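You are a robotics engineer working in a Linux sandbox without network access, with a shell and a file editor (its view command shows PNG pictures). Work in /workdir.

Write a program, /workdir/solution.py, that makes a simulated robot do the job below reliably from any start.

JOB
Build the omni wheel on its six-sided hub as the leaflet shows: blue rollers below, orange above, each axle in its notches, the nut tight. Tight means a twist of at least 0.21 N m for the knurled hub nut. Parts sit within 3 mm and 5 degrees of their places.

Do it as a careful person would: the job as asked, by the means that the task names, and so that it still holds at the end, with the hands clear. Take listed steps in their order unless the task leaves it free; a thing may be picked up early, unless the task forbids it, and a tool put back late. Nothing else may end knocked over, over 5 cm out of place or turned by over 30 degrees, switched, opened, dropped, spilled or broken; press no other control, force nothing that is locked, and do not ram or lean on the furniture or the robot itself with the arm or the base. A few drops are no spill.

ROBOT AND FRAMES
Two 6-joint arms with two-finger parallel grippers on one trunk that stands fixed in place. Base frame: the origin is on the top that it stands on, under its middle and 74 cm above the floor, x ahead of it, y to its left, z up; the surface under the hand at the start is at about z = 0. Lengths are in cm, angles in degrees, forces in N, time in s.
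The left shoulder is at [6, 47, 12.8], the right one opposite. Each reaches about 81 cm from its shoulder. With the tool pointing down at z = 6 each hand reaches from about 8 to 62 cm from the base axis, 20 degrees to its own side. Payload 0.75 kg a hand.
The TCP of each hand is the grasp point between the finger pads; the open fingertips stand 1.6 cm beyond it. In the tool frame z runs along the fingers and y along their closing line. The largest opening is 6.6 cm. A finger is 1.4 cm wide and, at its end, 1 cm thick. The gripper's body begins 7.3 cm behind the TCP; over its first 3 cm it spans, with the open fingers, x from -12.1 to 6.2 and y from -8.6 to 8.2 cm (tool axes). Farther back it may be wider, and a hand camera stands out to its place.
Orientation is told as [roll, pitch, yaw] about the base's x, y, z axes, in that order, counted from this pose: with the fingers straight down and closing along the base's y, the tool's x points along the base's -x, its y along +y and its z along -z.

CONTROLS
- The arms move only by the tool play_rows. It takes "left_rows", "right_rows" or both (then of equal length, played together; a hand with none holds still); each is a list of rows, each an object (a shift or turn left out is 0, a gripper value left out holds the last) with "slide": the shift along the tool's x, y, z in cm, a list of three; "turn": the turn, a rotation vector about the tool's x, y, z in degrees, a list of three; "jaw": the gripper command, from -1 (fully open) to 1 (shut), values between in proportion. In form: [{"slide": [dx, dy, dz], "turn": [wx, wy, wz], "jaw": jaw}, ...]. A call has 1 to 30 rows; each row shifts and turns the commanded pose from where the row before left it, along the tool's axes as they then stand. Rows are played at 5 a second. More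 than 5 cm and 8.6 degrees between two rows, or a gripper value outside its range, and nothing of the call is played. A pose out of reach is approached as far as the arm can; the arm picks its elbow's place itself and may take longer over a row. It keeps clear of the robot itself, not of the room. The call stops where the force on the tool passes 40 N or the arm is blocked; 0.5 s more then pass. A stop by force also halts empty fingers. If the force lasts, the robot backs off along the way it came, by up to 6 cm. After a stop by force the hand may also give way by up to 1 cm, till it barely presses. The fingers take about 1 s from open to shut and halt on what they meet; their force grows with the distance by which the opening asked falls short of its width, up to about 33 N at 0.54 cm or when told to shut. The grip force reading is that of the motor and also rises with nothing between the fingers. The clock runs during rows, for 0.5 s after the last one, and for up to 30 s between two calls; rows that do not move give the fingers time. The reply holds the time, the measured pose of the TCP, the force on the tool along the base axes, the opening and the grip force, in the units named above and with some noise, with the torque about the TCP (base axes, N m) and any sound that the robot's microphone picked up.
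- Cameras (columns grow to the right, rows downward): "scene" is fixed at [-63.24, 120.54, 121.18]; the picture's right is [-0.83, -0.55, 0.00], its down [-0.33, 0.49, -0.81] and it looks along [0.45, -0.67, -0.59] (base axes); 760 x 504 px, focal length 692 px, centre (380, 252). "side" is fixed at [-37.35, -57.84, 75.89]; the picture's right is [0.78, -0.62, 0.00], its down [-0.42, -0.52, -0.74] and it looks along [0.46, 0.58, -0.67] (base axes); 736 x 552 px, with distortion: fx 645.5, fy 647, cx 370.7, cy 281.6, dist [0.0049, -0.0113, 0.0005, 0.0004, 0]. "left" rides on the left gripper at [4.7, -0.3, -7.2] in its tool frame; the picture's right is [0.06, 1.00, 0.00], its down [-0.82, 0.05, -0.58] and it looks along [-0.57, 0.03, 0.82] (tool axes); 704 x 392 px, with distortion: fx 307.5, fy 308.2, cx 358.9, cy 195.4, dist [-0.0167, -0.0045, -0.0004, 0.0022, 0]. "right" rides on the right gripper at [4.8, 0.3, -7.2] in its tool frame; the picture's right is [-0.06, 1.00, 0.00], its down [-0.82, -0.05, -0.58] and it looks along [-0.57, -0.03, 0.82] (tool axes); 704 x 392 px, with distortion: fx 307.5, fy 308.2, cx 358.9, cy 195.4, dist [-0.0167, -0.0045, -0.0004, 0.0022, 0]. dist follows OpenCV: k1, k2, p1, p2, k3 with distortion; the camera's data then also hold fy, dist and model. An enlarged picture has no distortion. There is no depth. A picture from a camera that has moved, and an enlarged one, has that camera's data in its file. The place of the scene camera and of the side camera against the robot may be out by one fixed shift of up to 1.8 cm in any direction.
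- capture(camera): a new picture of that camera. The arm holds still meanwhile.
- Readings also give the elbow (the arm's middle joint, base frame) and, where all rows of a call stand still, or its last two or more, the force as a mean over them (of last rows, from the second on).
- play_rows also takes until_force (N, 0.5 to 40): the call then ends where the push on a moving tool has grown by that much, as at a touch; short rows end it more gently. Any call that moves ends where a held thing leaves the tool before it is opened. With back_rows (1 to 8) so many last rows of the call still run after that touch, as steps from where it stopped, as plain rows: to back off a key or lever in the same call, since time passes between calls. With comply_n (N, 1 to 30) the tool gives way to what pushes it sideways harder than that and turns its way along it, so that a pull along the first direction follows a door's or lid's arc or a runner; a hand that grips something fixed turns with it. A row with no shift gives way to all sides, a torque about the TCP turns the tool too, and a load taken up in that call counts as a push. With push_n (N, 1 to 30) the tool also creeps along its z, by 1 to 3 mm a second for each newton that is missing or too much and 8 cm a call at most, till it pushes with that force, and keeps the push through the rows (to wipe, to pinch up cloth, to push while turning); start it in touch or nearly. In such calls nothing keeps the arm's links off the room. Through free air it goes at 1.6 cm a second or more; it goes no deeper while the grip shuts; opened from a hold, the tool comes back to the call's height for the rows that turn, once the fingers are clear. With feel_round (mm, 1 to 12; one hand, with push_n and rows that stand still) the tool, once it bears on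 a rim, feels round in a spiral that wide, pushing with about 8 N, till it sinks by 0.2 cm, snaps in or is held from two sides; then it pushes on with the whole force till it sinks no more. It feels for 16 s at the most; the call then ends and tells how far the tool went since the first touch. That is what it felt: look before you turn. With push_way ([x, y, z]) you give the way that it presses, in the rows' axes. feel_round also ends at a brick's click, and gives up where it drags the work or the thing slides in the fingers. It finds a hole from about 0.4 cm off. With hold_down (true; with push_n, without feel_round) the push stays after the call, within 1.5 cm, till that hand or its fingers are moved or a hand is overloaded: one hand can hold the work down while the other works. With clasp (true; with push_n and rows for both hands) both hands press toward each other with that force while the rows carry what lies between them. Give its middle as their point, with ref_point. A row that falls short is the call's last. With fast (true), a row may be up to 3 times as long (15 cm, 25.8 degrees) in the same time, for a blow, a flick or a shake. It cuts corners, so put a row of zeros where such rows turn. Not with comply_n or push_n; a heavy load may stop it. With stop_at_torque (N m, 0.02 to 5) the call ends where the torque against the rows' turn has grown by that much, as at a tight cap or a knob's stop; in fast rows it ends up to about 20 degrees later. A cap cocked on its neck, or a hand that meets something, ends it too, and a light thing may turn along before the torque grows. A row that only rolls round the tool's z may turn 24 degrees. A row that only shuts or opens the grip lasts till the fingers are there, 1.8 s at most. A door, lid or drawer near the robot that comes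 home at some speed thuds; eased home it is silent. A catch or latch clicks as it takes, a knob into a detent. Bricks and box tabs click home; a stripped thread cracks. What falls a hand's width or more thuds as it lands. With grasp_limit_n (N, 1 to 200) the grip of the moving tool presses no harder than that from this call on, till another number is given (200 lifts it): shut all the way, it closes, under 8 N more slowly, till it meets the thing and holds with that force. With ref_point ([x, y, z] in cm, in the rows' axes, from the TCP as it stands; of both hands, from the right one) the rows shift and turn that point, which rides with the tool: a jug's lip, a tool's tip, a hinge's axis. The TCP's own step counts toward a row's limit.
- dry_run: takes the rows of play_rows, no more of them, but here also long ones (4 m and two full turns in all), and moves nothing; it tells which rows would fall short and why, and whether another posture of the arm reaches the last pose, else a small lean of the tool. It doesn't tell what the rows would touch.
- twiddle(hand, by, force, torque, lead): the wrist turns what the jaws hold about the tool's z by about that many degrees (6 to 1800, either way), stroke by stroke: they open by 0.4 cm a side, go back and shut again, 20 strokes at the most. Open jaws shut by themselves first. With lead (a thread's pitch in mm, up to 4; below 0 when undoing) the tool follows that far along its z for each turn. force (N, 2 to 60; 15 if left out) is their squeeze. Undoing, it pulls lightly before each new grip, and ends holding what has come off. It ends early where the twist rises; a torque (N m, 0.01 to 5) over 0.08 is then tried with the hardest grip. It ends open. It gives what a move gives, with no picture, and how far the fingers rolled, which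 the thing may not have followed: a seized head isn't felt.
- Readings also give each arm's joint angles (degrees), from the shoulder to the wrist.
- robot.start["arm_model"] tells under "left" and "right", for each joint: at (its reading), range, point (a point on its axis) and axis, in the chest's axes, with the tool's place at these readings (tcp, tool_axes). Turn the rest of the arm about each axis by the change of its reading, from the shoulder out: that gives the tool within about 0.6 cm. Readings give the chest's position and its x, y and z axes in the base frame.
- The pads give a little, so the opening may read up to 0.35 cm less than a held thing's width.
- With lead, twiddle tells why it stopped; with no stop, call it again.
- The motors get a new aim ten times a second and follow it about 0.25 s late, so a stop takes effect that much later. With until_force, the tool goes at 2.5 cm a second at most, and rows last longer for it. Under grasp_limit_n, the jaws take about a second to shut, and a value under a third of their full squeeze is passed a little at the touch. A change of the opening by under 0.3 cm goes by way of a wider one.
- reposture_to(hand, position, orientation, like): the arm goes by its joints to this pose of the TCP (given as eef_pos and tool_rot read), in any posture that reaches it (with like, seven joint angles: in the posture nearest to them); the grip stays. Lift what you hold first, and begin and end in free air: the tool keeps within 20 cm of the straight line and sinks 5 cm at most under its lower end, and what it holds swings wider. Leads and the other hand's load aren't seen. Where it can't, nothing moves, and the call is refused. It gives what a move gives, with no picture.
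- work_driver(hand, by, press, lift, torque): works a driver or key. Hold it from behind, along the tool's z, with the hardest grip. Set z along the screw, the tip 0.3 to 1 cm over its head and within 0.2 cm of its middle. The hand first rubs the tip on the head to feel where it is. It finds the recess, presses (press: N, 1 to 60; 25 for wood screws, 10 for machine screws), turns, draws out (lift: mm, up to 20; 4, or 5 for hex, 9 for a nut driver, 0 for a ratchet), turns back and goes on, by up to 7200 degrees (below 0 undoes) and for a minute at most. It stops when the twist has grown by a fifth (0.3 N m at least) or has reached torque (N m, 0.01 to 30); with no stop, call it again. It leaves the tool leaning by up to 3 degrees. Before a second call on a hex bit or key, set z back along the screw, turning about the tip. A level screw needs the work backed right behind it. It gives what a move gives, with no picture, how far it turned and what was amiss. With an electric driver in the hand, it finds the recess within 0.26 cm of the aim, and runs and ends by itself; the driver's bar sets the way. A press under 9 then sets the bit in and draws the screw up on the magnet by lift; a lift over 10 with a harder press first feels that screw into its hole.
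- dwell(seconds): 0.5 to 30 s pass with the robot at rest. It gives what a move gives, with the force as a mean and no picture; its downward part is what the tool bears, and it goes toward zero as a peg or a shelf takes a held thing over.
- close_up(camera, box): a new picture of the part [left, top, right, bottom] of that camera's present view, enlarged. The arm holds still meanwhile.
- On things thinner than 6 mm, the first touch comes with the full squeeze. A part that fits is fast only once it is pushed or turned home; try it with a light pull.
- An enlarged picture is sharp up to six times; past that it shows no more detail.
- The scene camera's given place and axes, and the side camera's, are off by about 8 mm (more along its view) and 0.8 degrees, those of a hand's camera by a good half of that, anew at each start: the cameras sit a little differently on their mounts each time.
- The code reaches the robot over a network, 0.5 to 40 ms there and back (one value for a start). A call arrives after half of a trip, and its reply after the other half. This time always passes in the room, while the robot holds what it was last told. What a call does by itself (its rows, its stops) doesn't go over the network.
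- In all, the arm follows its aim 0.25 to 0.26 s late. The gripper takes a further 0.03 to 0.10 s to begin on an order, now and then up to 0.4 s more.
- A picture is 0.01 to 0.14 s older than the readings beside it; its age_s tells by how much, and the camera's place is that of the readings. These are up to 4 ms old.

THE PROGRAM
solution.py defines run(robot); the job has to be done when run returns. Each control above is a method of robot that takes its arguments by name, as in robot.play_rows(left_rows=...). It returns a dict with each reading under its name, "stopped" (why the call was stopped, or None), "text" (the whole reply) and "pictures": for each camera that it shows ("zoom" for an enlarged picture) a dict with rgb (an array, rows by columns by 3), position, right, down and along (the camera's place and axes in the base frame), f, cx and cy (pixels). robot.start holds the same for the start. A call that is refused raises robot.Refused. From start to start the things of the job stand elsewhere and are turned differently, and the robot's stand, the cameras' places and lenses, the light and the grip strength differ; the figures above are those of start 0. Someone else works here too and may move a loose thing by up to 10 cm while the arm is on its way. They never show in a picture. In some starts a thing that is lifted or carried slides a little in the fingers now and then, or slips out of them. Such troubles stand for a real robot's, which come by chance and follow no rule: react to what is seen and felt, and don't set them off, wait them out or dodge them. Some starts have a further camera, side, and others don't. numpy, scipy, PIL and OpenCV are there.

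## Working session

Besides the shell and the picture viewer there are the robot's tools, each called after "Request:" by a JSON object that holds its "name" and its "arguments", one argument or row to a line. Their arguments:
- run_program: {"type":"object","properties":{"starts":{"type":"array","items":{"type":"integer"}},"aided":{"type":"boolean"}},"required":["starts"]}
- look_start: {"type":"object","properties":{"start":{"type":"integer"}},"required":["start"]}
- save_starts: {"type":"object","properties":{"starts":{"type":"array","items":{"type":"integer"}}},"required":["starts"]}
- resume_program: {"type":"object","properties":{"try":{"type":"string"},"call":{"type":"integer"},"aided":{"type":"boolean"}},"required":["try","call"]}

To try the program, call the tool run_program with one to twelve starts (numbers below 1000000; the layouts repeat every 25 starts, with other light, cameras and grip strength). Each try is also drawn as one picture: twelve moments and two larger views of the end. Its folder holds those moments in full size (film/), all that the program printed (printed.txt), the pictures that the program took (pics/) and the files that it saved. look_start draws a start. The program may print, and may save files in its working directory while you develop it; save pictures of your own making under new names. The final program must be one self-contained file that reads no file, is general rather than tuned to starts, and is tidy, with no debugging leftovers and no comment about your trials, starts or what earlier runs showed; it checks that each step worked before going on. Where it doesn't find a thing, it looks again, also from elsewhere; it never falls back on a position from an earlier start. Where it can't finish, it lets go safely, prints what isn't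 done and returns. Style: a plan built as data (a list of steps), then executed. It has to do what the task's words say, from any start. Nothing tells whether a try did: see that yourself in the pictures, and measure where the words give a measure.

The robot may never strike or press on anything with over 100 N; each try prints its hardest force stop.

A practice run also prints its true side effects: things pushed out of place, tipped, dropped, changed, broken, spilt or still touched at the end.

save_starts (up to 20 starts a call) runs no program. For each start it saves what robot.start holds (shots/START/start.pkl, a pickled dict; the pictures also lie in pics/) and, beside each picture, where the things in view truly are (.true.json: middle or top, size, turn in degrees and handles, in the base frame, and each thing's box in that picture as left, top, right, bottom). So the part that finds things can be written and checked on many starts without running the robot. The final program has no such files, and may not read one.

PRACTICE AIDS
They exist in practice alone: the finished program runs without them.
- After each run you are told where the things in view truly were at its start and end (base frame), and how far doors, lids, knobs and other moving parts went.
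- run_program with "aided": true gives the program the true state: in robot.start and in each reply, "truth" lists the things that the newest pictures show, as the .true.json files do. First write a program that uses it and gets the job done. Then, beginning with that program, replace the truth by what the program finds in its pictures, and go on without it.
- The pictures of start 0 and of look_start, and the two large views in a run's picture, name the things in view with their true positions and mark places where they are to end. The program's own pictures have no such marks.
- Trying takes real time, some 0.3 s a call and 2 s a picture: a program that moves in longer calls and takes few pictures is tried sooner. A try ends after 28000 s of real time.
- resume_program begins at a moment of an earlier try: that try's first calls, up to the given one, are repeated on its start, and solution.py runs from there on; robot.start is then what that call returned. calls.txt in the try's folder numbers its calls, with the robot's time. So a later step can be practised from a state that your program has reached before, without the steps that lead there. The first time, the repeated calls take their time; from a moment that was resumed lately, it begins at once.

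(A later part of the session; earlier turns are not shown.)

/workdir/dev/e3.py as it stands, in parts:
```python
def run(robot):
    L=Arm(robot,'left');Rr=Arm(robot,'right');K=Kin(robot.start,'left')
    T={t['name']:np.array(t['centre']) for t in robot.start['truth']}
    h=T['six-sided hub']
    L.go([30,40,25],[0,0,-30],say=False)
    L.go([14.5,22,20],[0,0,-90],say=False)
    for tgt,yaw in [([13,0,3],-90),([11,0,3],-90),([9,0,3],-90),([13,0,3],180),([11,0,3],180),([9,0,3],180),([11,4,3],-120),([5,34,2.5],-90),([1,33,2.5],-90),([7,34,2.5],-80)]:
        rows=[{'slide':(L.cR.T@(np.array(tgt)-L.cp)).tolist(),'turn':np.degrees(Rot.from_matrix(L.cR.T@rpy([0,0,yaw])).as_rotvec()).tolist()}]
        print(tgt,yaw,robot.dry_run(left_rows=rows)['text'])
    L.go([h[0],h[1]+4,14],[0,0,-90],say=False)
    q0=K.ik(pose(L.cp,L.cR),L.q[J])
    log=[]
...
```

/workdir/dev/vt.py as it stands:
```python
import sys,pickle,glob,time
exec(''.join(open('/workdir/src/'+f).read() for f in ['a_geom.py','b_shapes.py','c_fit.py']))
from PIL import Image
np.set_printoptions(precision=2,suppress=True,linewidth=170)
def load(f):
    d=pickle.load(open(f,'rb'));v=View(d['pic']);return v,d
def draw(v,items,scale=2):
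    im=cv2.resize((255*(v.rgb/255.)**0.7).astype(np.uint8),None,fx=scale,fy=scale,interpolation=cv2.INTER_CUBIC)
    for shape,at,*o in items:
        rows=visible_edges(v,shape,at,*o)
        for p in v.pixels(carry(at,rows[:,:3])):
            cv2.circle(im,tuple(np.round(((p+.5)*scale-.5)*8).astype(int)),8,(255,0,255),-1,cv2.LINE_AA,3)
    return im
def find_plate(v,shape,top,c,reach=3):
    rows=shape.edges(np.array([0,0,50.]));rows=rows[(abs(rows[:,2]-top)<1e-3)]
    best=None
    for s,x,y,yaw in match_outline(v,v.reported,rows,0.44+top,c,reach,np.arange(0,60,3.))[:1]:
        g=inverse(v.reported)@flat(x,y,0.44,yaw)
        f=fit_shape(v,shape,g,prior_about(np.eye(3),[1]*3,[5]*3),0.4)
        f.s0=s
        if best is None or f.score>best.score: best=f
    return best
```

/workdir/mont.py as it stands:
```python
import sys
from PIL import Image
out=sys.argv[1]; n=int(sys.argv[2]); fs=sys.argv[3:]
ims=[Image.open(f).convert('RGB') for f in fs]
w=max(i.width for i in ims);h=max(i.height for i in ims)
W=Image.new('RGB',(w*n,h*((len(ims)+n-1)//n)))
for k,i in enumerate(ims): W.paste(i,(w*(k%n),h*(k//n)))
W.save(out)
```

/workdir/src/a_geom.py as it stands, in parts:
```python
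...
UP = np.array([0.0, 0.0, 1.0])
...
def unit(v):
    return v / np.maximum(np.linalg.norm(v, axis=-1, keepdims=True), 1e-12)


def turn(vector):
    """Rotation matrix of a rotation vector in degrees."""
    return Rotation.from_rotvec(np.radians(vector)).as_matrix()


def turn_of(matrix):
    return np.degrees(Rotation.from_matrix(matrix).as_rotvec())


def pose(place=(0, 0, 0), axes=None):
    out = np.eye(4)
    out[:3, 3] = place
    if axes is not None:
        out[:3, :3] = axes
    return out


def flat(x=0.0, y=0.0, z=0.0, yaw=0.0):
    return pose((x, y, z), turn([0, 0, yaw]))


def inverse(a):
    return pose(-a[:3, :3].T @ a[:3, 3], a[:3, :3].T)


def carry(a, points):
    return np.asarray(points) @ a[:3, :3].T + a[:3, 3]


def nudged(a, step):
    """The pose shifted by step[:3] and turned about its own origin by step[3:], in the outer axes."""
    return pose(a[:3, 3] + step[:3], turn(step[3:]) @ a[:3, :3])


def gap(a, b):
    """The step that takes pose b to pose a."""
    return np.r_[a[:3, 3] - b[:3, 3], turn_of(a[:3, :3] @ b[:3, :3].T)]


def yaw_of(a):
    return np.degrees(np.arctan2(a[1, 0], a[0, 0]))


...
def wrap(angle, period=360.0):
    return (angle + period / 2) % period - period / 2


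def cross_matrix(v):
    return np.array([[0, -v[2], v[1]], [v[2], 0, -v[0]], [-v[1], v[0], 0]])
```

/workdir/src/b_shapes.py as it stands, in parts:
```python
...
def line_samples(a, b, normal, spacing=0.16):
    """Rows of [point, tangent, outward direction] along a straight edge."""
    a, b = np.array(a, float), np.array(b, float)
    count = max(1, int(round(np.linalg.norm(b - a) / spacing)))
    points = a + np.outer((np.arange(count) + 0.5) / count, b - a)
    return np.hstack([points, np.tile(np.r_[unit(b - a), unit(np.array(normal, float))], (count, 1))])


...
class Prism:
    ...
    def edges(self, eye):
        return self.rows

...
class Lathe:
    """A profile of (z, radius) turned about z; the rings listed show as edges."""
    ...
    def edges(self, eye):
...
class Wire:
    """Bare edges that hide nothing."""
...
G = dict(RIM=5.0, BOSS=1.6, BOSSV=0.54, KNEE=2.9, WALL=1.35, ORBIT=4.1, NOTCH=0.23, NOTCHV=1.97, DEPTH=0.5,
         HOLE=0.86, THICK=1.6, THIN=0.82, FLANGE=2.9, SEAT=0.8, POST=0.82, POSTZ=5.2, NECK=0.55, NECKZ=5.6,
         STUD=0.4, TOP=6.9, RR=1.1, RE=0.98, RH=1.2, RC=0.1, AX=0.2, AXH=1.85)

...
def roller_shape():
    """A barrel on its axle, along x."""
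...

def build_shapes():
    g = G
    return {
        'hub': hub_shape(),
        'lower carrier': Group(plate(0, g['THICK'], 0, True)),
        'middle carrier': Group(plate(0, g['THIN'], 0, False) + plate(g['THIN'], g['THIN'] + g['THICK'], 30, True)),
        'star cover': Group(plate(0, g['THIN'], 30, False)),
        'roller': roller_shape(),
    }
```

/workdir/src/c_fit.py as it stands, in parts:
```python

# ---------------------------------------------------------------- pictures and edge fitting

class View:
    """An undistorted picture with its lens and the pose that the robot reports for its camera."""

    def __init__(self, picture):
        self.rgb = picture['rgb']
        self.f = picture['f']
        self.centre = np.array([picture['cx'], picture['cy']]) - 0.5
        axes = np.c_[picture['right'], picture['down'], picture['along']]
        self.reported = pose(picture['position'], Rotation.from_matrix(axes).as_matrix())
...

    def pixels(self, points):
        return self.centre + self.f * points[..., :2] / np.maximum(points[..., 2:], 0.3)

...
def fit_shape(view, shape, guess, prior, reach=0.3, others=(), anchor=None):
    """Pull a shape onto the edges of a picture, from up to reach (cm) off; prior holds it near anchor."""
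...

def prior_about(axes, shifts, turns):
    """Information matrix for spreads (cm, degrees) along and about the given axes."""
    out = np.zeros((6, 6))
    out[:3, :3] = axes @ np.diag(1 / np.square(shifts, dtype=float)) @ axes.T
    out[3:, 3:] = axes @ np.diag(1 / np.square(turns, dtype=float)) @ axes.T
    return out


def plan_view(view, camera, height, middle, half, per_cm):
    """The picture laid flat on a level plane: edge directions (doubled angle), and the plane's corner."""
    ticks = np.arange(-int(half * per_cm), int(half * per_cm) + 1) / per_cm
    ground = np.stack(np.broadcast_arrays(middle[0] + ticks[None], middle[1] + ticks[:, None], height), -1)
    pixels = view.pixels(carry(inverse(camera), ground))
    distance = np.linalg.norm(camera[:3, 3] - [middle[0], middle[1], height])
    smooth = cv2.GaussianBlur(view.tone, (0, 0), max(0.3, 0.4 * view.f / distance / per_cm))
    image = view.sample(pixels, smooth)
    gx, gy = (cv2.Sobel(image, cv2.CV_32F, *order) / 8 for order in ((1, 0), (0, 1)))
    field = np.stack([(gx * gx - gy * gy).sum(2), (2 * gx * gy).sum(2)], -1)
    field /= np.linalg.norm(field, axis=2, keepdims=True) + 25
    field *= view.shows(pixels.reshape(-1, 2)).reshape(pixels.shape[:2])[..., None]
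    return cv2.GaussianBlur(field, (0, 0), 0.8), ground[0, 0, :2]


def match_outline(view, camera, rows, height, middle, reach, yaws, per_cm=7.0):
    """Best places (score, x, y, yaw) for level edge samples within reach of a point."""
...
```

View /workdir/v/a.png

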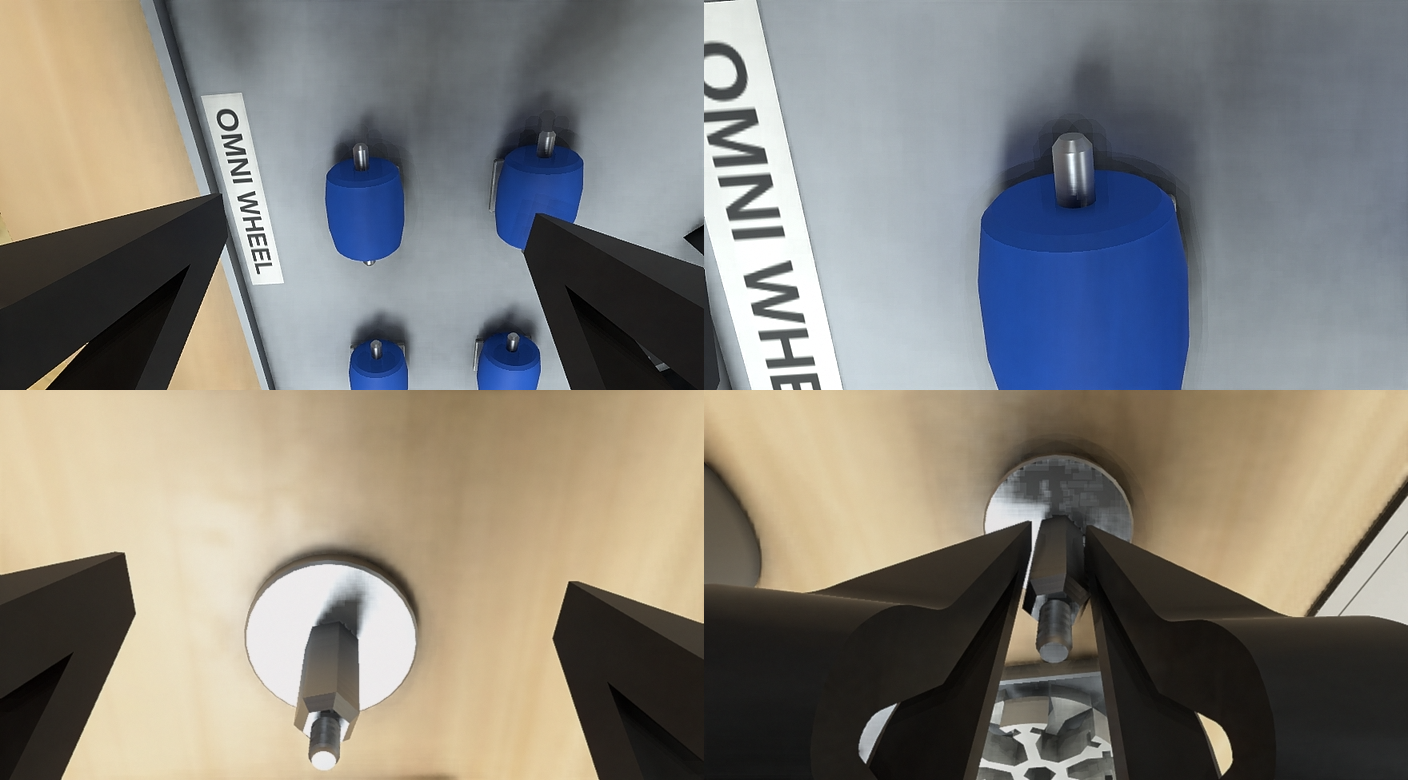

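```bash
cd /workdir; python - <<'EOF'
s=open('src/a_geom.py').read()
s=s.replace("return Rotation.from_rotvec(np.radians(vector)).as_matrix()","return cv2.Rodrigues(np.radians(vector))[0]")
s=s.replace('''def cross_matrix(v):
    return np.array([[0, -v[2], v[1]], [v[2], 0, -v[0]], [-v[1], v[0], 0]])
''','''def raised(a, height):
    return pose((0, 0, height)) @ a
''')
open('src/a_geom.py','w').write(s)
EOF
cat > src/d_arm.py <<'EOF'


# ---------------------------------------------------------------- arms

class Trouble(Exception):
    """Something did not go as planned; the step may be tried again."""


JOINTS = [0, 1, 3, 4, 5, 6]
FINGERS_DOWN = np.diag([-1.0, 1.0, -1.0])
FINGERTIPS = np.array([0.38, 0.0, 1.65])
FULL_OPENING = 6.6


def pointing_down(x, y, z, yaw, pitch=0.0):
    return pose((x, y, z), turn([0, 0, yaw]) @ FINGERS_DOWN @ turn([0, pitch, 0]))


class Chain:
    """An arm's kinematics as the robot tells them."""

    def __init__(self, start, side):
        model = start['arm_model'][side]
        chest = pose(start['chest position'], np.array(start['chest axes']).T)
        self.rest = np.array(model['at'])[JOINTS]
        self.ranges = np.array(model['range'])[JOINTS]
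        self.points = carry(chest, np.array(model['point'])[JOINTS])
        self.axes = unit(np.array(model['axis'])[JOINTS]) @ chest[:3, :3].T
        self.tool = chest @ pose(model['tcp'], Rotation.from_matrix(np.array(model['tool_axes']).T).as_matrix())

    def place(self, joints):
        """The tool's pose and its rates per degree of each joint."""
        at, points, axes = np.eye(4), [], []
        for point, axis, angle in zip(self.points, self.axes, joints - self.rest):
            points.append(carry(at, point))
            axes.append(at[:3, :3] @ axis)
            spin = turn(axis * angle)
            at = at @ pose(point - spin @ point, spin)
        at = at @ self.tool
        return at, np.hstack([np.radians(np.cross(axes, at[:3, 3] - points)), axes]).T

    def solve(self, target, near):
        joints = np.array(near, float)
        at, rates = self.place(joints)
        joints[5] += wrap(yaw_of(target) - yaw_of(at)) * np.sign(rates[5, 5])
        for _ in range(40):
            at, rates = self.place(joints)
            miss = gap(target, at)
            if np.abs(miss).max() < 1e-4:
                joints[5] = wrap(joints[5])
                return joints
            step = np.linalg.lstsq(rates, miss, rcond=None)[0]
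            joints += step * min(1, 12 / np.abs(step).max())
        raise Trouble('a pose is out of reach')


class Lag:
    """Learns how far each soft joint comes to rest behind its command, from its load and last direction."""

    def __init__(self):
        self.gains = np.array([[0, 1, 0.2, 0], [0, 1, 0.3, 0.38], [0, 1, 0.2, 0.2],
                               [0, 1, 0.08, 0], [0, 1, 0.08, 0], [0, 1, 0.2, 0]])
        self.spreads = np.tile(np.diag(np.square([0.15, 0.25, 0.1, 0.1])), (6, 1, 1))

    @staticmethod
    def causes(levers, directions):
        return np.c_[np.ones(6), levers, directions, directions * np.abs(levers)]

    def expect(self, levers, directions):
        return np.sum(self.gains * self.causes(levers, directions), 1)

    def learn(self, levers, directions, lags):
        for k in np.flatnonzero(np.abs(directions) == 1):
            causes = self.causes(levers, directions)[k]
            self.spreads[k] += np.diag(np.square([0.03, 0.02, 0.01, 0.01]))
            shared = self.spreads[k] @ causes
            gain = shared / (causes @ shared + 0.13 ** 2)
            self.gains[k] += gain * np.clip(lags[k] - self.gains[k] @ causes, -0.6, 0.6)
            self.spreads[k] -= np.outer(gain, shared)


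class Hand:
    """One arm. Its poses are those of the point between the fingertips, corrected for the arm's errors."""
    # joint offsets, sag of shoulder and elbow, fingertips and camera on the tool
    ERROR_SPREADS = np.r_[1, 1, 1, 1.5, 2.5, 2.5, 1, 1, 0.15, 0.1, 0.15, 0.5, 0.4, 0.5, 0.5, 0.5, 0.5]

    def __init__(self, robot, side, slot):
        self.robot, self.side, self.slot = robot, side, slot
        self.sign = 1 if side == 'left' else -1
        self.chain, self.lag = Chain(robot.start, side), Lag()
        self.errors = np.zeros(len(self.ERROR_SPREADS))
        self.read(robot.start)
        self.command, self.joints_at_look = self.reading, self.joints
        self.mount = inverse(self.reading) @ camera_pose(robot.start['pictures'][side])

    def read(self, reply):
        angles = Rotation.from_euler('xyz', reply[self.side + '_tool_rot'], degrees=True)
        self.reading = pose(reply[self.side + '_eef_pos'], angles.as_matrix() @ FINGERS_DOWN)
        self.joints = self.chain.solve(self.reading, np.array(reply[self.side + '_joint angles'])[JOINTS])
        self.opening = reply[self.side + '_gripper_width']
        return reply

    def read_picture(self, view):
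        self.reading = view.reported @ inverse(self.mount)
        self.joints = self.chain.solve(self.reading, self.joints)

    def bend(self, joints, errors):
        """What the joints' true angles have beyond their readings."""
        levers = self.chain.place(joints)[1][2]
        return errors[:6] + np.r_[0, errors[6:8] * (levers[1:3] + 0.6), 0, 0, 0]

    def true_pose(self, joints, errors):
        return self.chain.place(joints + self.bend(joints, errors))[0] @ pose(FINGERTIPS + errors[8:11])

    def true_mount(self, errors):
        return pose(-FINGERTIPS - errors[8:11]) @ nudged(self.mount, errors[11:])

    @property
    def at(self):
        return self.true_pose(self.joints, self.errors)

    @property
    def camera(self):
        return self.at @ self.true_mount(self.errors)

    @property
    def roll_axis(self):
        """Where the wrist's roll axis passes the fingertips, in their frame."""
        return -(FINGERTIPS + self.errors[8:11]) * [1, 1, 0]

    def joints_for(self, target, near):
        bent = self.chain.solve(target @ pose(-FINGERTIPS - self.errors[8:11]), near)
        return bent - self.bend(bent - self.errors[:6], self.errors)

    def leg(self, start, end, turning, pace, angle_pace):
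        """Commands along a straight line, with the yaw going round the way that the wrist can."""
        yaw = turning + wrap(yaw_of(end) - yaw_of(start) - turning)
        lean = turn_of(turn([0, 0, -yaw]) @ end[:3, :3] @ start[:3, :3].T)
        shift = end[:3, 3] - start[:3, 3]
        count = int(max(np.linalg.norm(shift) / pace, (abs(yaw) + np.linalg.norm(lean)) / angle_pace)) + 1
        return [pose(start[:3, 3] + s * shift, turn([0, 0, s * yaw]) @ turn(s * lean) @ start[:3, :3])
                for s in np.arange(1, count + 1) / count]

    def route(self, targets, paces, angle_pace=8.0):
        """Commands through the targets, and the joints' directions on the last leg."""
        commands, joints = [self.command], self.joints
        for target, pace in zip(targets, paces):
            before, joints = joints, self.joints_for(target, joints)
            if np.any(joints < self.chain.ranges[:, 0] + 4) or np.any(joints > self.chain.ranges[:, 1] - 4):
                raise Trouble('a joint would be at its end')
            rates = self.chain.place(joints)[1]
            directions = np.clip((joints - before) / 0.1, -1, 1)
            lags = self.lag.expect(rates[2], directions)
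            if len(commands) == 1:
                present = self.chain.solve(self.command, before) - before
                short = np.abs(joints - before) < 0.8
                further = np.where(directions * (lags - present) > 0, np.abs(directions), 0)
                lags = np.where(short, present + further * (lags - present), lags)
            commands += self.leg(commands[-1], self.chain.place(joints + lags)[0],
                                 rates[5] @ (joints - before), pace, angle_pace)
        return commands, directions

    @staticmethod
    def rows(commands):
        steps = [inverse(a) @ b for a, b in zip(commands, commands[1:])]
        return [{'slide': step[:3, 3].tolist(), 'turn': turn_of(step[:3, :3]).tolist()} for step in steps]

    def can_reach(self, targets):
        try:
            commands = self.route(targets, [30.0] * len(targets), 50.0)[0]
        except Trouble:
            return False
        return 'fall short' not in self.robot.dry_run(**{self.side + '_rows': self.rows(commands)})['text']

    def play(self, rows, **options):
        for first in range(0, len(rows), 30):
            reply = self.read(self.robot.play_rows(**{self.side + '_rows': rows[first:first + 30]}, **options))
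            if reply['stopped']:
                self.command = self.reading
                raise Trouble('the arm was stopped: %s' % reply['stopped'])
        return reply

    def move(self, *targets, pace=4.0, last_pace=1.0, opening=None, free=True):
        """Go through the targets; free says that nothing is touched at the end."""
        commands, directions = self.route(targets, [pace] * (len(targets) - 1) + [last_pace])
        rows = self.rows(commands + commands[-1:])
        if opening is not None:
            rows[0]['jaw'] = 1 - 2 * opening / FULL_OPENING
        self.command = commands[-1]
        self.play(rows)
        if free:
            lags = self.chain.solve(self.command, self.joints) - self.joints
            self.lag.learn(self.chain.place(self.joints)[1][2], directions, lags)

    def open_to(self, opening):
        self.play([{'jaw': 1 - 2 * opening / FULL_OPENING}, {}])

    def align_command(self):
        """Go by the joints to where the hand is, so that the commanded pose is known exactly."""
        levers = self.chain.place(self.joints)[1][2]
        self.command = self.chain.place(self.joints + self.lag.expect(levers, np.zeros(6)))[0]
        angles = Rotation.from_matrix(self.command[:3, :3] @ FINGERS_DOWN).as_euler('xyz', degrees=True)
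        self.read(self.robot.reposture_to(hand=self.side, position=self.command[:3, 3].tolist(),
                                          orientation=angles.tolist()))
EOF
python - <<'EOF'
s=open('/workdir/src/c_fit.py').read()
a=s.index('class View:');b=s.index('    def pixels(self')
s=s[:a]+'''def camera_pose(picture):
    axes = np.c_[picture['right'], picture['down'], picture['along']]
    return pose(picture['position'], Rotation.from_matrix(axes).as_matrix())


class View:
    """An undistorted picture with its lens and the pose that the robot reports for its camera."""

    def __init__(self, picture):
        self.rgb = picture['rgb']
        self.f = picture['f']
        self.centre = np.array([picture['cx'], picture['cy']]) - 0.5
        self.reported = camera_pose(picture)
        self.tone = cv2.GaussianBlur(self.rgb.astype(np.float32), (0, 0), 0.9)
        self.free = np.zeros(self.rgb.shape[:2], bool)
        self.free[4:-4, 4:-4] = True

    def tinted(self):
        """The same view with light and shade played down against colour."""
        other = copy.copy(self)
        other.tone = 1.5 * self.tone - 1.3 * self.tone.mean(2, keepdims=True)
        return other

    def without(self, bodies, margin=4):
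        """The same view less what convex bodies (points in the camera's frame) cover."""
        covered = np.zeros(self.free.shape, np.uint8)
        for points in bodies:
            outline = cv2.convexHull(np.clip(self.pixels(points), -20000, 20000).astype(np.int32))
            cv2.fillConvexPoly(covered, outline, 1)
        other = copy.copy(self)
        other.free = self.free & (cv2.dilate(covered, np.ones((2 * margin + 1,) * 2)) == 0)
        return other

'''+s[b:]
open('/workdir/src/c_fit.py','w').write(s)
s=open('/workdir/src/a_geom.py').read()
open('/workdir/src/a_geom.py','w').write('import copy\n\n'+s)
s=open('/workdir/src/b_shapes.py').read()
s=s.replace('''def build_shapes():''','''def nut_shape():
    g = G
    return Lathe([(0, g['NUT']), (g['NUTH'], g['NUT'])],
                 [(g['NUTH'], g['NUT'], 1, 1), (0.03, g['NUT'], 1, 0), (g['NUTH'], g['BORE'], -1, 1)], g['BORE'], 0.08)


def finger_edges(opening):
    """The fingers' outlines as their own camera sees them."""
    rows = []
    for side in (-1, 1):
        near, far = np.array([[0.505, side * opening / 2, 0], [-0.505, side * opening / 2, 0]])
        back = near + [0, side * 0.15, 0]
        rows += [line_samples(near, far, UP, 0.05),
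                 line_samples(back, back + 2.5 * np.array([0.207, side * 0.436, -1]), UP, 0.08),
                 line_samples(far, far + 2.5 * np.array([-0.329, side * 0.089, -1]), UP, 0.08)]
    return Wire(rows)


def finger_bodies(opening):
    """Convex bodies that cover the fingers in their own camera's picture."""
    corners = np.array([[0.51, 0, 0], [0.51, 0.15, 0], [-0.51, 0, 0], [1.65, 2.45, -5.3], [1.9, 12, -5.3],
                        [-3.15, 0.7, -8], [-3.15, 12, -8]]) + [0, opening / 2, 0]
    return [corners, corners * [1, -1, 1]]


def build_shapes():''').replace("        'roller': roller_shape(),\n","        'roller': roller_shape(),\n        'nut': nut_shape(),\n").replace("AX=0.2, AXH=1.85)","AX=0.2, AXH=1.85,\n         NUT=1.56, NUTH=1.4, BORE=0.4)")
open('/workdir/src/b_shapes.py','w').write(s)
EOF
cat > src/e_world.py <<'EOF'


# ---------------------------------------------------------------- what is where

TRAY_FLOOR = 0.44
SHAPES = build_shapes()


class Kind:
    """A sort of part: its shape, its colour, and its size and symmetry about its own z."""

    def __init__(self, name, shape, colour, radius, top, period, rest):
        self.name, self.shape, self.colour = name, SHAPES[shape], colour
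        self.radius, self.top, self.period, self.rest = radius, top, period, rest
        self.small = radius < 2


HUB = Kind('hub', 'hub', 'grey', 2.9, G['SEAT'], 60, 0.0)
LOWER = Kind('lower carrier', 'lower carrier', 'black', 5.0, G['THICK'], 60, TRAY_FLOOR)
MIDDLE = Kind('middle carrier', 'middle carrier', 'white', 5.0, G['THICK'] + G['THIN'], 60, TRAY_FLOOR)
STAR = Kind('star cover', 'star cover', 'green', 5.0, G['THIN'], 60, TRAY_FLOOR)
BLUE = Kind('blue roller', 'roller', 'blue', 1.85, G['RR'], 180, TRAY_FLOOR + G['RR'])
ORANGE = Kind('orange roller', 'roller', 'orange', 1.85, G['RR'], 180, TRAY_FLOOR + G['RR'])
NUT = Kind('hub nut', 'nut', 'red', 1.6, G['NUTH'], 0, TRAY_FLOOR)


class Thing:
    """A part at its pose in the base frame or, while a hand holds it, in that hand's frame."""

    def __init__(self, kind, at, slot):
        self.kind, self.shape, self.at, self.slot, self.holder = kind, kind.shape, at, slot, None

    @property
    def place(self):
        return self.at if self.holder is None else self.holder.at @ self.at


def has_colour(tone, colour, usual):
    """Which pixels have a colour; usual is the brightness of the surroundings."""
    r, g, b = np.moveaxis(tone, -1, 0)
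    blueness, redness = (b - r) / (b + r + 30), (r - g) / (r + g + 30)
    plain = (np.abs(blueness) < 0.25) & (np.abs(redness) < 0.15)
    return {'blue': blueness > 0.33,
            'orange': (blueness < -0.45) & (redness > 0.12) & (g - b > 0.2 * (r - b)),
            'red': (redness > 0.33) & (g - b < 0.2 * (r - b)),
            'green': (redness < -0.2) & (g > b),
            'black': plain & (g < 0.55 * usual),
            'white': plain & (g > 0.8 * usual),
            'grey': plain}[colour]


class Belief:
    """A Kalman filter over both arms' errors and the poses of the wheel and of the part in work."""
    WHEEL, PART, SIZE = slice(34, 40), slice(40, 46), 46

    def __init__(self, robot):
        self.hands = [Hand(robot, 'left', slice(0, 17)), Hand(robot, 'right', slice(17, 34))]
        self.things = {}
        self.covariance = np.diag(np.square(np.r_[Hand.ERROR_SPREADS, Hand.ERROR_SPREADS, np.ones(12)]))

    def adopt(self, thing, shifts, turns):
        """Start afresh with a thing, within spreads along and about its own axes."""
        self.things[thing.slot.start] = thing
        self.covariance[thing.slot] = self.covariance[:, thing.slot] = 0
        self.loosen(thing, shifts, turns)

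    def loosen(self, thing, shifts, turns):
        self.covariance[thing.slot, thing.slot] += spread_about(thing.at[:3, :3], shifts, turns)

    def allow_for_travel(self, hand):
        travel = np.abs(hand.joints - hand.joints_at_look)
        joints = np.arange(6) + hand.slot.start
        self.covariance[joints, joints] += np.array([1, 1, 1, 2, 2, 4]) * 2e-4 * np.minimum(travel, 50)
        hand.joints_at_look = hand.joints

    def seen(self, hand, thing, change):
        errors = hand.errors + change[hand.slot]
        at = thing.at if thing.slot is None else nudged(thing.at, change[thing.slot])
        if thing.holder is None:
            at = inverse(hand.true_pose(hand.joints, errors)) @ at
        return inverse(hand.true_mount(errors)) @ at

    def expect(self, hand, thing):
        """A thing's pose in the hand's camera, its rates to the state, and its covariance."""
        at, rates = self.seen(hand, thing, np.zeros(self.SIZE)), np.zeros((6, self.SIZE))
        for k in np.r_[hand.slot, thing.slot or hand.slot.start]:
            rates[:, k] = gap(self.seen(hand, thing, 1e-3 * np.eye(self.SIZE)[k]), at) / 1e-3
        noise = (0.025, 0.12) if thing.holder is None else (0.01, 0.1)
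        return at, rates, rates @ self.covariance @ rates.T + np.diag(np.repeat(np.square(noise), 3))

    def correct(self, expected, fit):
        at, rates, spread = expected
        gain = self.covariance @ rates.T @ np.linalg.inv(spread)
        change = gain @ gap(fit.at, at)
        self.covariance -= gain @ (spread - np.linalg.inv(np.linalg.inv(spread) + fit.information)) @ gain.T
        self.covariance = (self.covariance + self.covariance.T) / 2
        for hand in self.hands:
            hand.errors += change[hand.slot]
        for thing in self.things.values():
            thing.at = nudged(thing.at, change[thing.slot])
EOF
python - <<'EOF'
s=open('/workdir/src/c_fit.py').read()
a=s.index('def prior_about');b=s.index('def plan_view')
s=s[:a]+'''def spread_about(axes, shifts, turns):
    """Covariance of a pose with spreads (cm, degrees) along and about the given axes."""
    both = np.kron(np.eye(2), axes)
    return both @ np.diag(np.square(np.r_[shifts, turns], dtype=float)) @ both.T


'''+s[b:]
open('/workdir/src/c_fit.py','w').write(s)
s=open('/workdir/dev/vt.py').read()
s=s.replace("['a_geom.py','b_shapes.py','c_fit.py']","sorted(__import__('os').listdir('/workdir/src'))")+"\ndef prior_about(a,s,t): return np.linalg.inv(spread_about(a,s,t))\n"
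open('/workdir/dev/vt.py','w').write(s)
EOF
cat > dev/e7.py <<'EOF'
import pickle
from PIL import Image
np.set_printoptions(precision=2,suppress=True,linewidth=170)
def run(robot):
    B=Belief(robot);L,R=B.hands
    T=robot.start['truth']
    def tr(n): return [t for t in T if t['name']==n]
    log=open('log.txt','w')
    def mv(h,*t,**k):
        h.move(*t,**k);print(h.side,'miss',gap(h.at,t[-1]),file=log)
    def shot(h,name,c=None,r=6):
        box=[0,0,704,392]
        if c is not None:
            p=carry(inverse(h.camera),np.array(c,float));u=358.9+307.5*p[0]/p[2];v=195.4+307.5*p[1]/p[2];a=307.5*r/p[2]
            box=[int(max(0,u-a)),int(max(0,v-a*.8)),int(min(704,u+a)),int(min(392,v+a*.8))]
        p=robot.close_up(camera=h.side,box=box)['pictures']['zoom'];v=View(p);h.read_picture(v);B.allow_for_travel(h)
        Image.fromarray(p['rgb']).save(name+'.png')
        pickle.dump(dict(pic=p,side=h.side,joints=h.joints,opening=h.opening,camera=h.camera,truth=T),open(name+'.pkl','wb'))
        return v
    def at(c,yaw,back,z,pitch=0):
        a=np.radians(yaw);return pointing_down(c[0]+back*np.cos(a),c[1]+back*np.sin(a),z,yaw,pitch)
    for h,kind in ((L,LOWER),(R,MIDDLE)):
        h.align_command();s=h.sign
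        mv(h,pointing_down(22,30*s,24,-45*s),pointing_down(16,28*s,20,-90*s,20),last_pace=3)
        v=shot(h,h.side+'_survey')
        F=Thing(HUB,np.eye(4),None);F.shape=finger_edges(h.opening);F.holder=h
        for k,reach in enumerate((.8,.15)):
            if k: v=shot(h,h.side+'_fingers',h.at[:3,3],4.5)
            e=B.expect(h,F);f=fit_shape(v,F.shape,e[0],np.linalg.inv(e[2]),reach);B.correct(e,f);print('fingers',f.score,h.errors)
        t=tr(kind.name)[0];c=t['centre'];P=None
        for k,(yaw,back,z,pitch) in enumerate([(-90,-3,8,0),(-140,-3,8,0),(-30,-3,8,0),(-90,-1,9,20),(-90,-6,6,-20),(-90,-3,6,0)]):
            mv(h,at(c,yaw*s,back,z,pitch),last_pace=2);v=shot(h,h.side+'_cal%d'%k,c,7)
            v=v.without([carry(inverse(h.true_mount(h.errors)),b) for b in finger_bodies(h.opening)])
            rows=kind.shape.edges(np.array([0,0,50.]));rows=rows[abs(rows[:,2]-kind.top)<1e-3]
            sc,x,y,yw=match_outline(v,h.camera,rows,.44+kind.top,c,3,np.arange(0,60,3.))[0]
            if P is None: P=Thing(kind,flat(x,y,.44,yw),B.PART);B.adopt(P,[3,3,.03],[.2,.2,10])
            g=flat(x,y,.44,yaw_of(P.at)+wrap(yw-yaw_of(P.at),60))
            e=B.expect(h,P);f=fit_shape(v,P.shape,inverse(h.camera)@g,np.linalg.inv(e[2]),.4,anchor=e[0]);B.correct(e,f)
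            print(k,'%.2f'%f.score,'inn',gap(f.at,e[0]),'sd',np.sqrt(np.diag(e[2])))
        print(h.errors,P.at[:3,3],c)
        names=[('hub','six-sided hub',0,5,7.5),('rol','blue roller' if s>0 else 'orange roller',None,2.4,3.5),('nut','hub nut',None,2.2,3.5)]
        for n,name,_,r,z in names:
            ts=[t for t in T if name in t['name'] and (n!='nut' or s>0)]
            if not ts: continue
            t=max(ts,key=lambda t:t['centre'][0]-abs(abs(t['centre'][1])-20));c=np.array(t['centre'])
            mv(h,raised(h.at,4),at(c,-90*s,-3,z+4),last_pace=3)
            for k,(yaw,back,dz) in enumerate([(-90,-1,1),(-90,-6,0),(-130,-3,0),(-50,-3,0),(-90,2,2)]+([(-10,-1,1)] if n!='hub' else [])):
                mv(h,at(c,yaw*s,back,z+dz),last_pace=2);shot(h,h.side+'_%s%d'%(n,k),c,r)
        mv(h,raised(h.at,5),pointing_down(20,34*s,20,-45*s),last_pace=3)
        print(h.lag.gains.T)
EOF
grep -o '"name": "[^"]*nut[^"]*"' shots/*/pics/*.true.json | cut -d: -f3 | sort | uniq -c; cat src/*.py dev/e7.py > solution.py
```

```text
      4  "knurled hub nut"
```

Request:
{"name": "run_program", "arguments": {
  "starts": [21,3],
  "aided": true
}}

```text
start 21: the program ran to its end; ended at 130 s after 95 calls; force stops 0; side effects: none; picture: runs/011_start21/film.png
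truly, at the start (base frame, cm): six-sided hub middle [15.4, -0.9, 3.5], turned -63.0 degrees; lower carrier middle [18.2, 18.7, 1.2], turned -85.0 degrees; middle carrier middle [17.3, -16.2, 1.6], turned -88.0 degrees; star cover middle [17.7, -28.8, 0.8], turned -88.0 degrees; blue roller middle [3.6, 30.3, 1.5], turned -85.0 degrees; blue roller middle [4.2, 23.3, 1.5], turned -85.0 degrees; blue roller middle [4.8, 16.4, 1.5], turned -85.0 degrees; blue roller middle [8.3, 30.7, 1.5], turned -85.0 degrees; blue roller middle [8.9, 23.7, 1.5], turned -85.0 degrees; orange roller middle [3.6, -16.0, 1.5], turned -88.0 degrees; orange roller middle [3.9, -23.0, 1.5], turned -88.0 degrees; orange roller middle [4.1, -29.9, 1.5], turned -88.0 degrees; orange roller middle [8.4, -15.8, 1.5], turned -88.0 degrees; orange roller middle [8.7, -22.8, 1.5], turned -88.0 degrees; orange roller middle [8.9, -29.8, 1.5], turned -88.0 degrees; knurled hub nut middle [17.2, 30.3, 1.1], turned -85.0 degrees
truly, at the end (base frame, cm): six-sided hub middle [15.4, -0.9, 3.5], turned -63.0 degrees; lower carrier middle [18.2, 18.7, 1.2], turned -85.0 degrees; middle carrier middle [17.3, -16.2, 1.6], turned -88.0 degrees; star cover middle [17.7, -28.8, 0.8], turned -88.0 degrees; blue roller middle [3.6, 30.3, 1.5], turned -85.0 degrees; blue roller middle [4.2, 23.3, 1.5], turned -85.0 degrees; blue roller middle [4.8, 16.4, 1.5], turned -85.0 degrees; blue roller middle [8.3, 30.7, 1.5], turned -85.0 degrees; blue roller middle [8.9, 23.7, 1.5], turned -85.0 degrees; orange roller middle [3.6, -16.0, 1.5], turned -88.0 degrees; orange roller middle [3.9, -23.0, 1.5], turned -88.0 degrees; orange roller middle [4.1, -29.9, 1.5], turned -88.0 degrees; orange roller middle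 [8.4, -15.8, 1.5], turned -88.0 degrees; orange roller middle [8.7, -22.8, 1.5], turned -88.0 degrees; orange roller middle [8.9, -29.8, 1.5], turned -88.0 degrees; knurled hub nut middle [17.2, 30.3, 1.1], turned -85.0 degrees
fingers 0.8270790195973451 [ 0.    0.    0.    0.    0.    0.    0.    0.   -0.01 -0.03  0.06  0.06  0.49 -0.69 -1.14  0.45  0.83]
fingers 0.733401010465053 [ 0.    0.    0.    0.    0.    0.    0.    0.   -0.   -0.02  0.06  0.04  0.39 -0.71 -1.63  0.56  0.61]
0 0.83 inn [ 0.01  0.14 -0.79  2.38  0.16 -0.62] sd [3.16 2.85 1.86 2.74 6.   8.64]
1 0.80 inn [ 0.74  0.31  0.17 -0.71  0.56  0.47] sd [0.15 0.11 0.08 0.34 0.34 0.29]
2 0.83 inn [-0.21 -0.23 -0.05  0.85  0.38  0.34] sd [0.11 0.08 0.06 0.34 0.31 0.29]
3 0.82 inn [-0.15  0.24  0.28 -0.21 -0.86 -0.11] sd [0.08 0.12 0.11 0.26 0.48 0.31]
4 0.83 inn [ 0.06 -0.13 -0.23  0.02  1.04  0.19] sd [0.12 0.15 0.09 0.26 0.37 0.38]
5 0.83 inn [-0.03 -0.04 -0.04  0.11 -0.06  0.07] sd [0.07 0.09 0.05 0.22 0.21 0.23]
[-0.21 -0.23  0.64 -1.12 -2.46 -0.51 -0.44  1.33 -0.43 -0.44  0.6  -0.31  0.2  -0.13 -0.51 -0.03  1.15] [19.12 19.73  0.45] [18.2, 18.7, 1.2]
[[-0.06  0.23 -0.03  0.09 -0.09 -0.24]
 [ 1.    1.3   1.01  1.04  1.06  1.  ]
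 [ 0.4   0.17  0.33  0.04  0.02  0.39]
 [ 0.    0.47  0.24  0.    0.01 -0.  ]]
fingers 0.9927789705291792 [ 0.    0.    0.    0.    0.    0.    0.    0.    0.01  0.01 -0.   -0.12 -0.18  0.02  0.37  0.08  0.24]
fingers 0.9869908090815761 [ 0.    0.    0.    0.    0.    0.    0.    0.    0.01  0.01 -0.   -0.13 -0.14  0.    0.56  0.13  0.34]
0 0.79 inn [-0.1  -0.06  0.4   0.27 -2.19 -1.75] sd [3.15 2.88 1.87 2.79 6.01 8.61]
1 0.72 inn [ 0.25 -0.16 -0.12  0.2   0.11  0.1 ] sd [0.16 0.13 0.09 0.32 0.31 0.28]
2 0.78 inn [-0.01 -0.01 -0.03  0.03 -0.2  -0.15] sd [0.08 0.08 0.06 0.3  0.29 0.28]
3 0.81 inn [ 0.05 -0.03 -0.08  0.15  0.44  0.28] sd [0.07 0.12 0.11 0.25 0.5  0.31]
4 0.77 inn [ 0.02  0.04  0.02 -0.02 -0.08 -0.2 ] sd [0.1  0.16 0.09 0.27 0.34 0.36]
5 0.79 inn [-0.03  0.01  0.    0.06 -0.02  0.01] sd [0.06 0.09 0.05 0.22 0.2  0.22]
[-0.05 -0.13 -0.3   3.18  0.69  4.97  0.1  -0.24  0.08  0.02 -0.08 -0.07 -0.14 -0.08  0.5   0.17  0.32] [ 16.62 -15.69   0.44] [17.3, -16.2, 1.6]
[[ 0.21  0.17 -0.05 -0.01 -0.17  0.25]
 [ 1.    1.37  0.9   1.09  1.01  1.  ]
 [ 0.28  0.23  0.3   0.08  0.09  0.42]
 [ 0.    0.44  0.23  0.01  0.   -0.  ]]

start 3: the program ran to its end; ended at 113 s after 82 calls; force stops 0; side effects: none; picture: runs/011_start3/film.png
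truly, at the start (base frame, cm): six-sided hub middle [17.4, -1.0, 3.5], turned -77.0 degrees; lower carrier middle [18.2, 21.8, 1.2], turned -83.0 degrees; middle carrier middle [16.5, -14.5, 1.6], turned -82.0 degrees; star cover middle [18.3, -27.0, 0.8], turned -82.0 degrees; blue roller middle [3.1, 32.8, 1.5], turned -83.0 degrees; blue roller middle [4.0, 25.9, 1.5], turned -83.0 degrees; blue roller middle [4.9, 18.9, 1.5], turned -83.0 degrees; blue roller middle [7.9, 33.4, 1.5], turned -83.0 degrees; blue roller middle [8.8, 26.5, 1.5], turned -83.0 degrees; blue roller middle [9.7, 19.5, 1.5], turned -83.0 degrees; orange roller middle [3.0, -15.8, 1.5], turned -82.0 degrees; orange roller middle [4.0, -22.7, 1.5], turned -82.0 degrees; orange roller middle [5.0, -29.6, 1.5], turned -82.0 degrees; orange roller middle [7.7, -15.1, 1.5], turned -82.0 degrees; orange roller middle [8.7, -22.0, 1.5], turned -82.0 degrees; orange roller middle [9.7, -29.0, 1.5], turned -82.0 degrees
truly, at the end (base frame, cm): six-sided hub middle [17.4, -1.0, 3.5], turned -77.0 degrees; lower carrier middle [18.2, 21.8, 1.2], turned -83.0 degrees; middle carrier middle [16.5, -14.5, 1.6], turned -82.0 degrees; star cover middle [18.3, -27.0, 0.8], turned -82.0 degrees; blue roller middle [3.1, 32.8, 1.5], turned -83.0 degrees; blue roller middle [4.0, 25.9, 1.5], turned -83.0 degrees; blue roller middle [4.9, 18.9, 1.5], turned -83.0 degrees; blue roller middle [7.9, 33.4, 1.5], turned -83.0 degrees; blue roller middle [8.8, 26.5, 1.5], turned -83.0 degrees; blue roller middle [9.7, 19.5, 1.5], turned -83.0 degrees; orange roller middle [3.0, -15.8, 1.5], turned -82.0 degrees; orange roller middle [4.0, -22.7, 1.5], turned -82.0 degrees; orange roller middle [5.0, -29.6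, 1.5], turned -82.0 degrees; orange roller middle [7.7, -15.1, 1.5], turned -82.0 degrees; orange roller middle [8.7, -22.0, 1.5], turned -82.0 degrees; orange roller middle [9.7, -29.0, 1.5], turned -82.0 degrees
fingers 0.8535552335576685 [ 0.    0.    0.    0.    0.    0.    0.    0.   -0.01 -0.05  0.05  0.13  0.78 -0.58 -1.01  0.05  0.68]
fingers 0.7873816370813957 [ 0.    0.    0.    0.    0.    0.    0.    0.   -0.01 -0.04  0.05  0.12  0.69 -0.57 -1.4   0.06  0.46]
0 0.83 inn [ 0.12  0.17 -0.74 -1.26  1.27  1.01] sd [3.17 2.84 1.88 2.68 6.17 8.53]
1 0.83 inn [ 0.56  0.46  0.26 -0.4   0.51  0.33] sd [0.13 0.14 0.11 0.33 0.33 0.29]
2 0.85 inn [ 0.3  -0.18 -0.11  0.41  0.32  0.17] sd [0.09 0.08 0.06 0.34 0.3  0.29]
3 0.83 inn [-0.13  0.19  0.24 -0.18 -0.77 -0.12] sd [0.08 0.12 0.11 0.26 0.51 0.31]
4 0.83 inn [ 0.03 -0.16 -0.21  0.05  1.06  0.39] sd [0.12 0.14 0.09 0.26 0.38 0.4 ]
5 0.80 inn [-0.04  0.   -0.    0.15 -0.06  0.11] sd [0.07 0.08 0.05 0.22 0.22 0.23]
[-0.64 -0.11  0.49 -0.18  1.7  -1.9  -0.95  0.98 -0.28 -0.59  0.52 -0.11  0.32 -0.07 -0.54 -0.3   0.88] [17.79 22.1   0.45] [18.2, 21.8, 1.2]
[[-0.01  0.07  0.13  0.05 -0.11 -0.05]
 [ 1.    1.18  1.2   1.07  0.98  1.  ]
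 [ 0.25  0.16  0.35  0.05  0.1   0.36]
 [ 0.    0.53  0.28  0.01 -0.    0.  ]]
fingers 1.0027541821952541 [ 0.    0.    0.    0.    0.    0.    0.    0.   -0.01  0.01  0.01  0.15 -0.15 -0.1   0.08 -0.56  0.28]
fingers 0.9945464947451428 [ 0.    0.    0.    0.    0.    0.    0.    0.   -0.02  0.01  0.01  0.18 -0.13 -0.09  0.13 -0.8   0.34]
0 0.83 inn [-0.01 -0.1   0.37  1.12 -0.76 -0.33] sd [3.15 2.85 1.93 2.81 6.19 8.48]
1 0.83 inn [-0.05  0.16  0.05 -0.04 -0.02 -0.02] sd [0.15 0.1  0.08 0.32 0.31 0.28]
2 0.82 inn [-0.06  0.02  0.   -0.05 -0.11 -0.09] sd [0.09 0.08 0.06 0.3  0.29 0.28]
3 0.85 inn [-0.01 -0.05  0.03  0.03 -0.28 -0.1 ] sd [0.06 0.12 0.1  0.25 0.5  0.32]
4 0.81 inn [-0.    0.11  0.01 -0.16 -0.   -0.08] sd [0.1  0.17 0.09 0.27 0.32 0.34]
5 0.82 inn [-0.05 -0.06  0.04  0.11 -0.04 -0.  ] sd [0.06 0.09 0.05 0.22 0.19 0.21]
[-0.01 -0.41  0.01  1.18 -0.64 -3.    0.34 -0.24  0.06  0.07 -0.06  0.24 -0.1  -0.17 -0.01 -0.73  0.26] [ 16.6  -14.27   0.44] [16.5, -14.5, 1.6]
[[ 0.06  0.11 -0.27  0.05  0.16  0.1 ]
 [ 1.    1.28  0.99  1.02  1.07  1.  ]
 [ 0.25  0.17  0.36  0.09  0.11  0.31]
 [ 0.    0.44  0.27  0.    0.01  0.  ]]
```

```bash
cd /workdir/dev; cat > t9.py <<'EOF'
from vt import *
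ims=[]
for n in ['left_survey','left_fingers','right_survey','right_fingers']:
    v,d=load(f'../runs/011_start3/{n}.pkl');print(d['opening'],v.f,v.centre)
    S=pickle.load(open('../shots/3/start.pkl','rb'))
    class R: start=S
    h=Hand(R,d['side'],None);W=finger_edges(d['opening']);g=inverse(h.true_mount(h.errors))
    f=fit_shape(v,W,g,prior_about(np.eye(3),[.5]*3,[.5]*3),.8);print(f.score,gap(f.at,g))
    ims.append(draw(v,[(W,f.at)],1))
Image.fromarray(np.vstack([np.hstack(ims[:2]),np.hstack(ims[2:])])).save('../v/a.png')
EOF
python t9.py; cat ../runs/011_start3/log.txt | head -30
```

```text
6.6 289.5 [362.4 193.6]
0.850656178124084 [-0.95 -0.3   0.59 -0.01 -0.24 -1.17]
6.6 551.1 [390.7 293.2]
0.7952968314505637 [-0.91 -0.28  0.52 -0.   -0.93 -1.18]
6.59 289.5 [362.4 193.6]
1.002721317247273 [ 0.2  -0.03  0.17  0.59  0.17 -0.21]
6.59 529.8 [346.2 276.3]
0.9944160621159533 [ 0.19 -0.04  0.17  0.82  0.24 -0.25]
left miss [ 0.06 -0.12 -0.12  0.1   0.    0.2 ]
left miss [ 0.11  0.13  0.38 -0.6  -0.4  -0.1 ]
left miss [-0.11  0.1  -0.04  0.12 -0.09 -0.13]
left miss [ 0.04 -0.17 -0.13 -0.08  0.27 -0.17]
left miss [-0.09 -0.05 -0.19  0.27  0.05  0.05]
left miss [-0.06 -0.07  0.04 -0.03 -0.36 -0.24]
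left miss [ 0.18  0.01 -0.01 -0.07 -0.13  0.38]
left miss [-0.18  0.18  0.04  0.03  0.04  0.21]
left miss [-0.13  0.02 -0.11  0.17  0.03  0.21]
left miss [-0.06  0.01 -0.36  0.61  0.01  0.08]
left miss [ 0.11  0.    0.1   0.07 -0.13  0.12]
left miss [ 0.15  0.1  -0.26  0.35  0.04 -0.23]
left miss [ 0.21  0.17  0.18  0.12 -0.28  0.03]
left miss [-0.26 -0.06  0.02 -0.25 -0.   -0.05]
left miss [-0.   -0.03  0.13 -0.19  0.01 -0.06]
left miss [ 0.15 -0.24  0.11  0.14 -0.1  -0.17]
left miss [ 0.06 -0.07  0.07 -0.26 -0.23 -0.24]
left miss [ 0.09 -0.02  0.05 -0.11 -0.04  0.01]
left miss [-0.01 -0.05 -0.05  0.25 -0.11 -0.25]
left miss [0.05 0.03 0.03 0.   0.19 0.03]
left miss [-0.08  0.06  0.28 -0.33 -0.38  0.14]
right miss [ 0.05 -0.06 -0.08 -0.4   0.09 -0.13]
right miss [-0.01  0.17  0.34  0.2  -0.2  -0.2 ]
right miss [-0.11 -0.25 -0.14 -0.49  0.32  0.07]
right miss [ 0.11 -0.06 -0.08  0.24 -0.43  0.56]
right miss [ 0.13 -0.25 -0.28 -0.22  0.17 -0.53]
right miss [-0.14  0.1   0.04 -0.01  0.    0.34]
right miss [ 0.02  0.17 -0.06  0.16 -0.17  0.45]
right miss [ 0.02  0.07  0.09  0.04 -0.01  0.17]
right miss [ 0.06  0.1   0.   -0.26  0.01  0.12]
```

View /workdir/v/a.png

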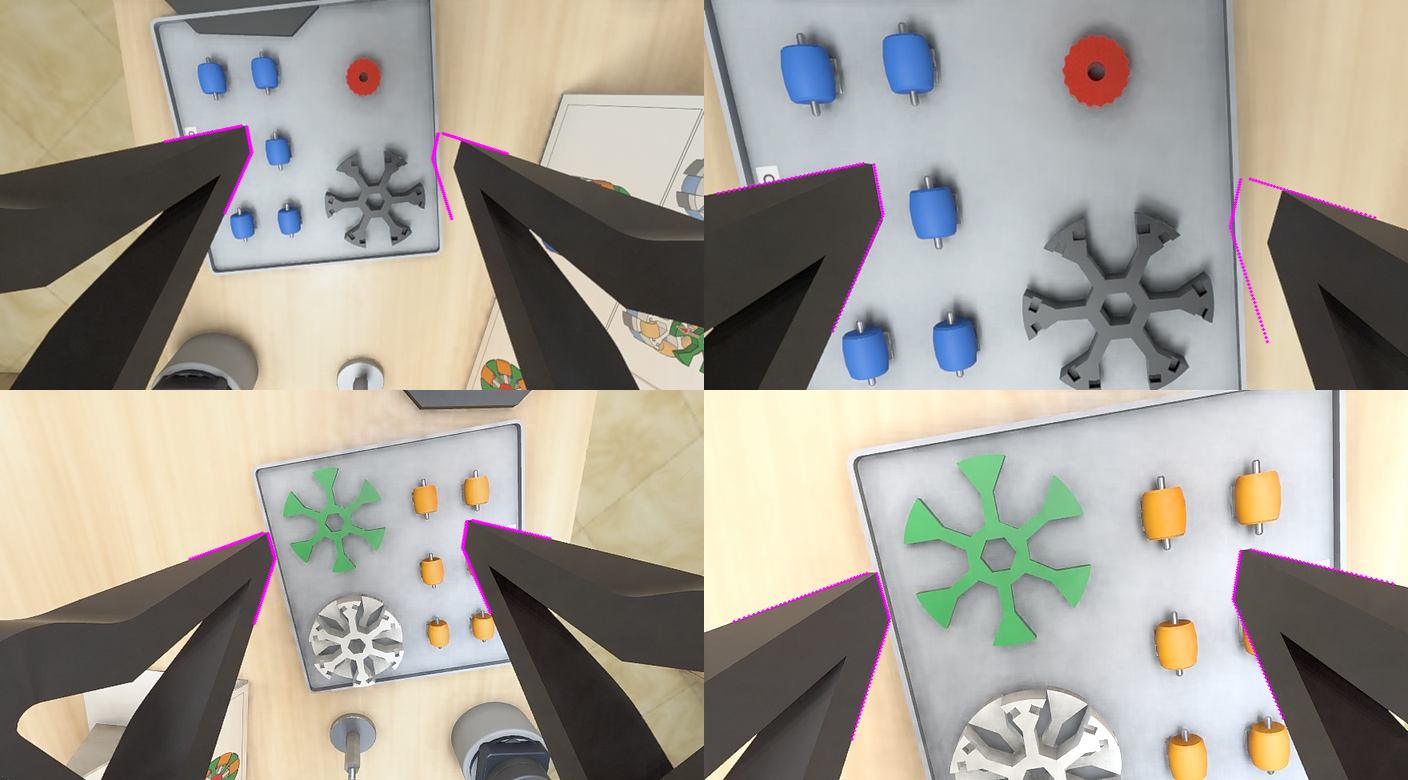

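```bash
cd /workdir; python mont.py v/a.png 3 runs/011_start21/{right_hub1,right_hub2,right_hub4,right_rol1,right_rol4,right_rol5,left_nut0,left_nut1,left_nut4}.png; python - <<'EOF'
from PIL import Image
i=Image.open('/workdir/v/a.png');i.resize((i.width*3//4,i.height*3//4),Image.LANCZOS).save('/workdir/v/a.png')
EOF
```

```text
(no output)
```

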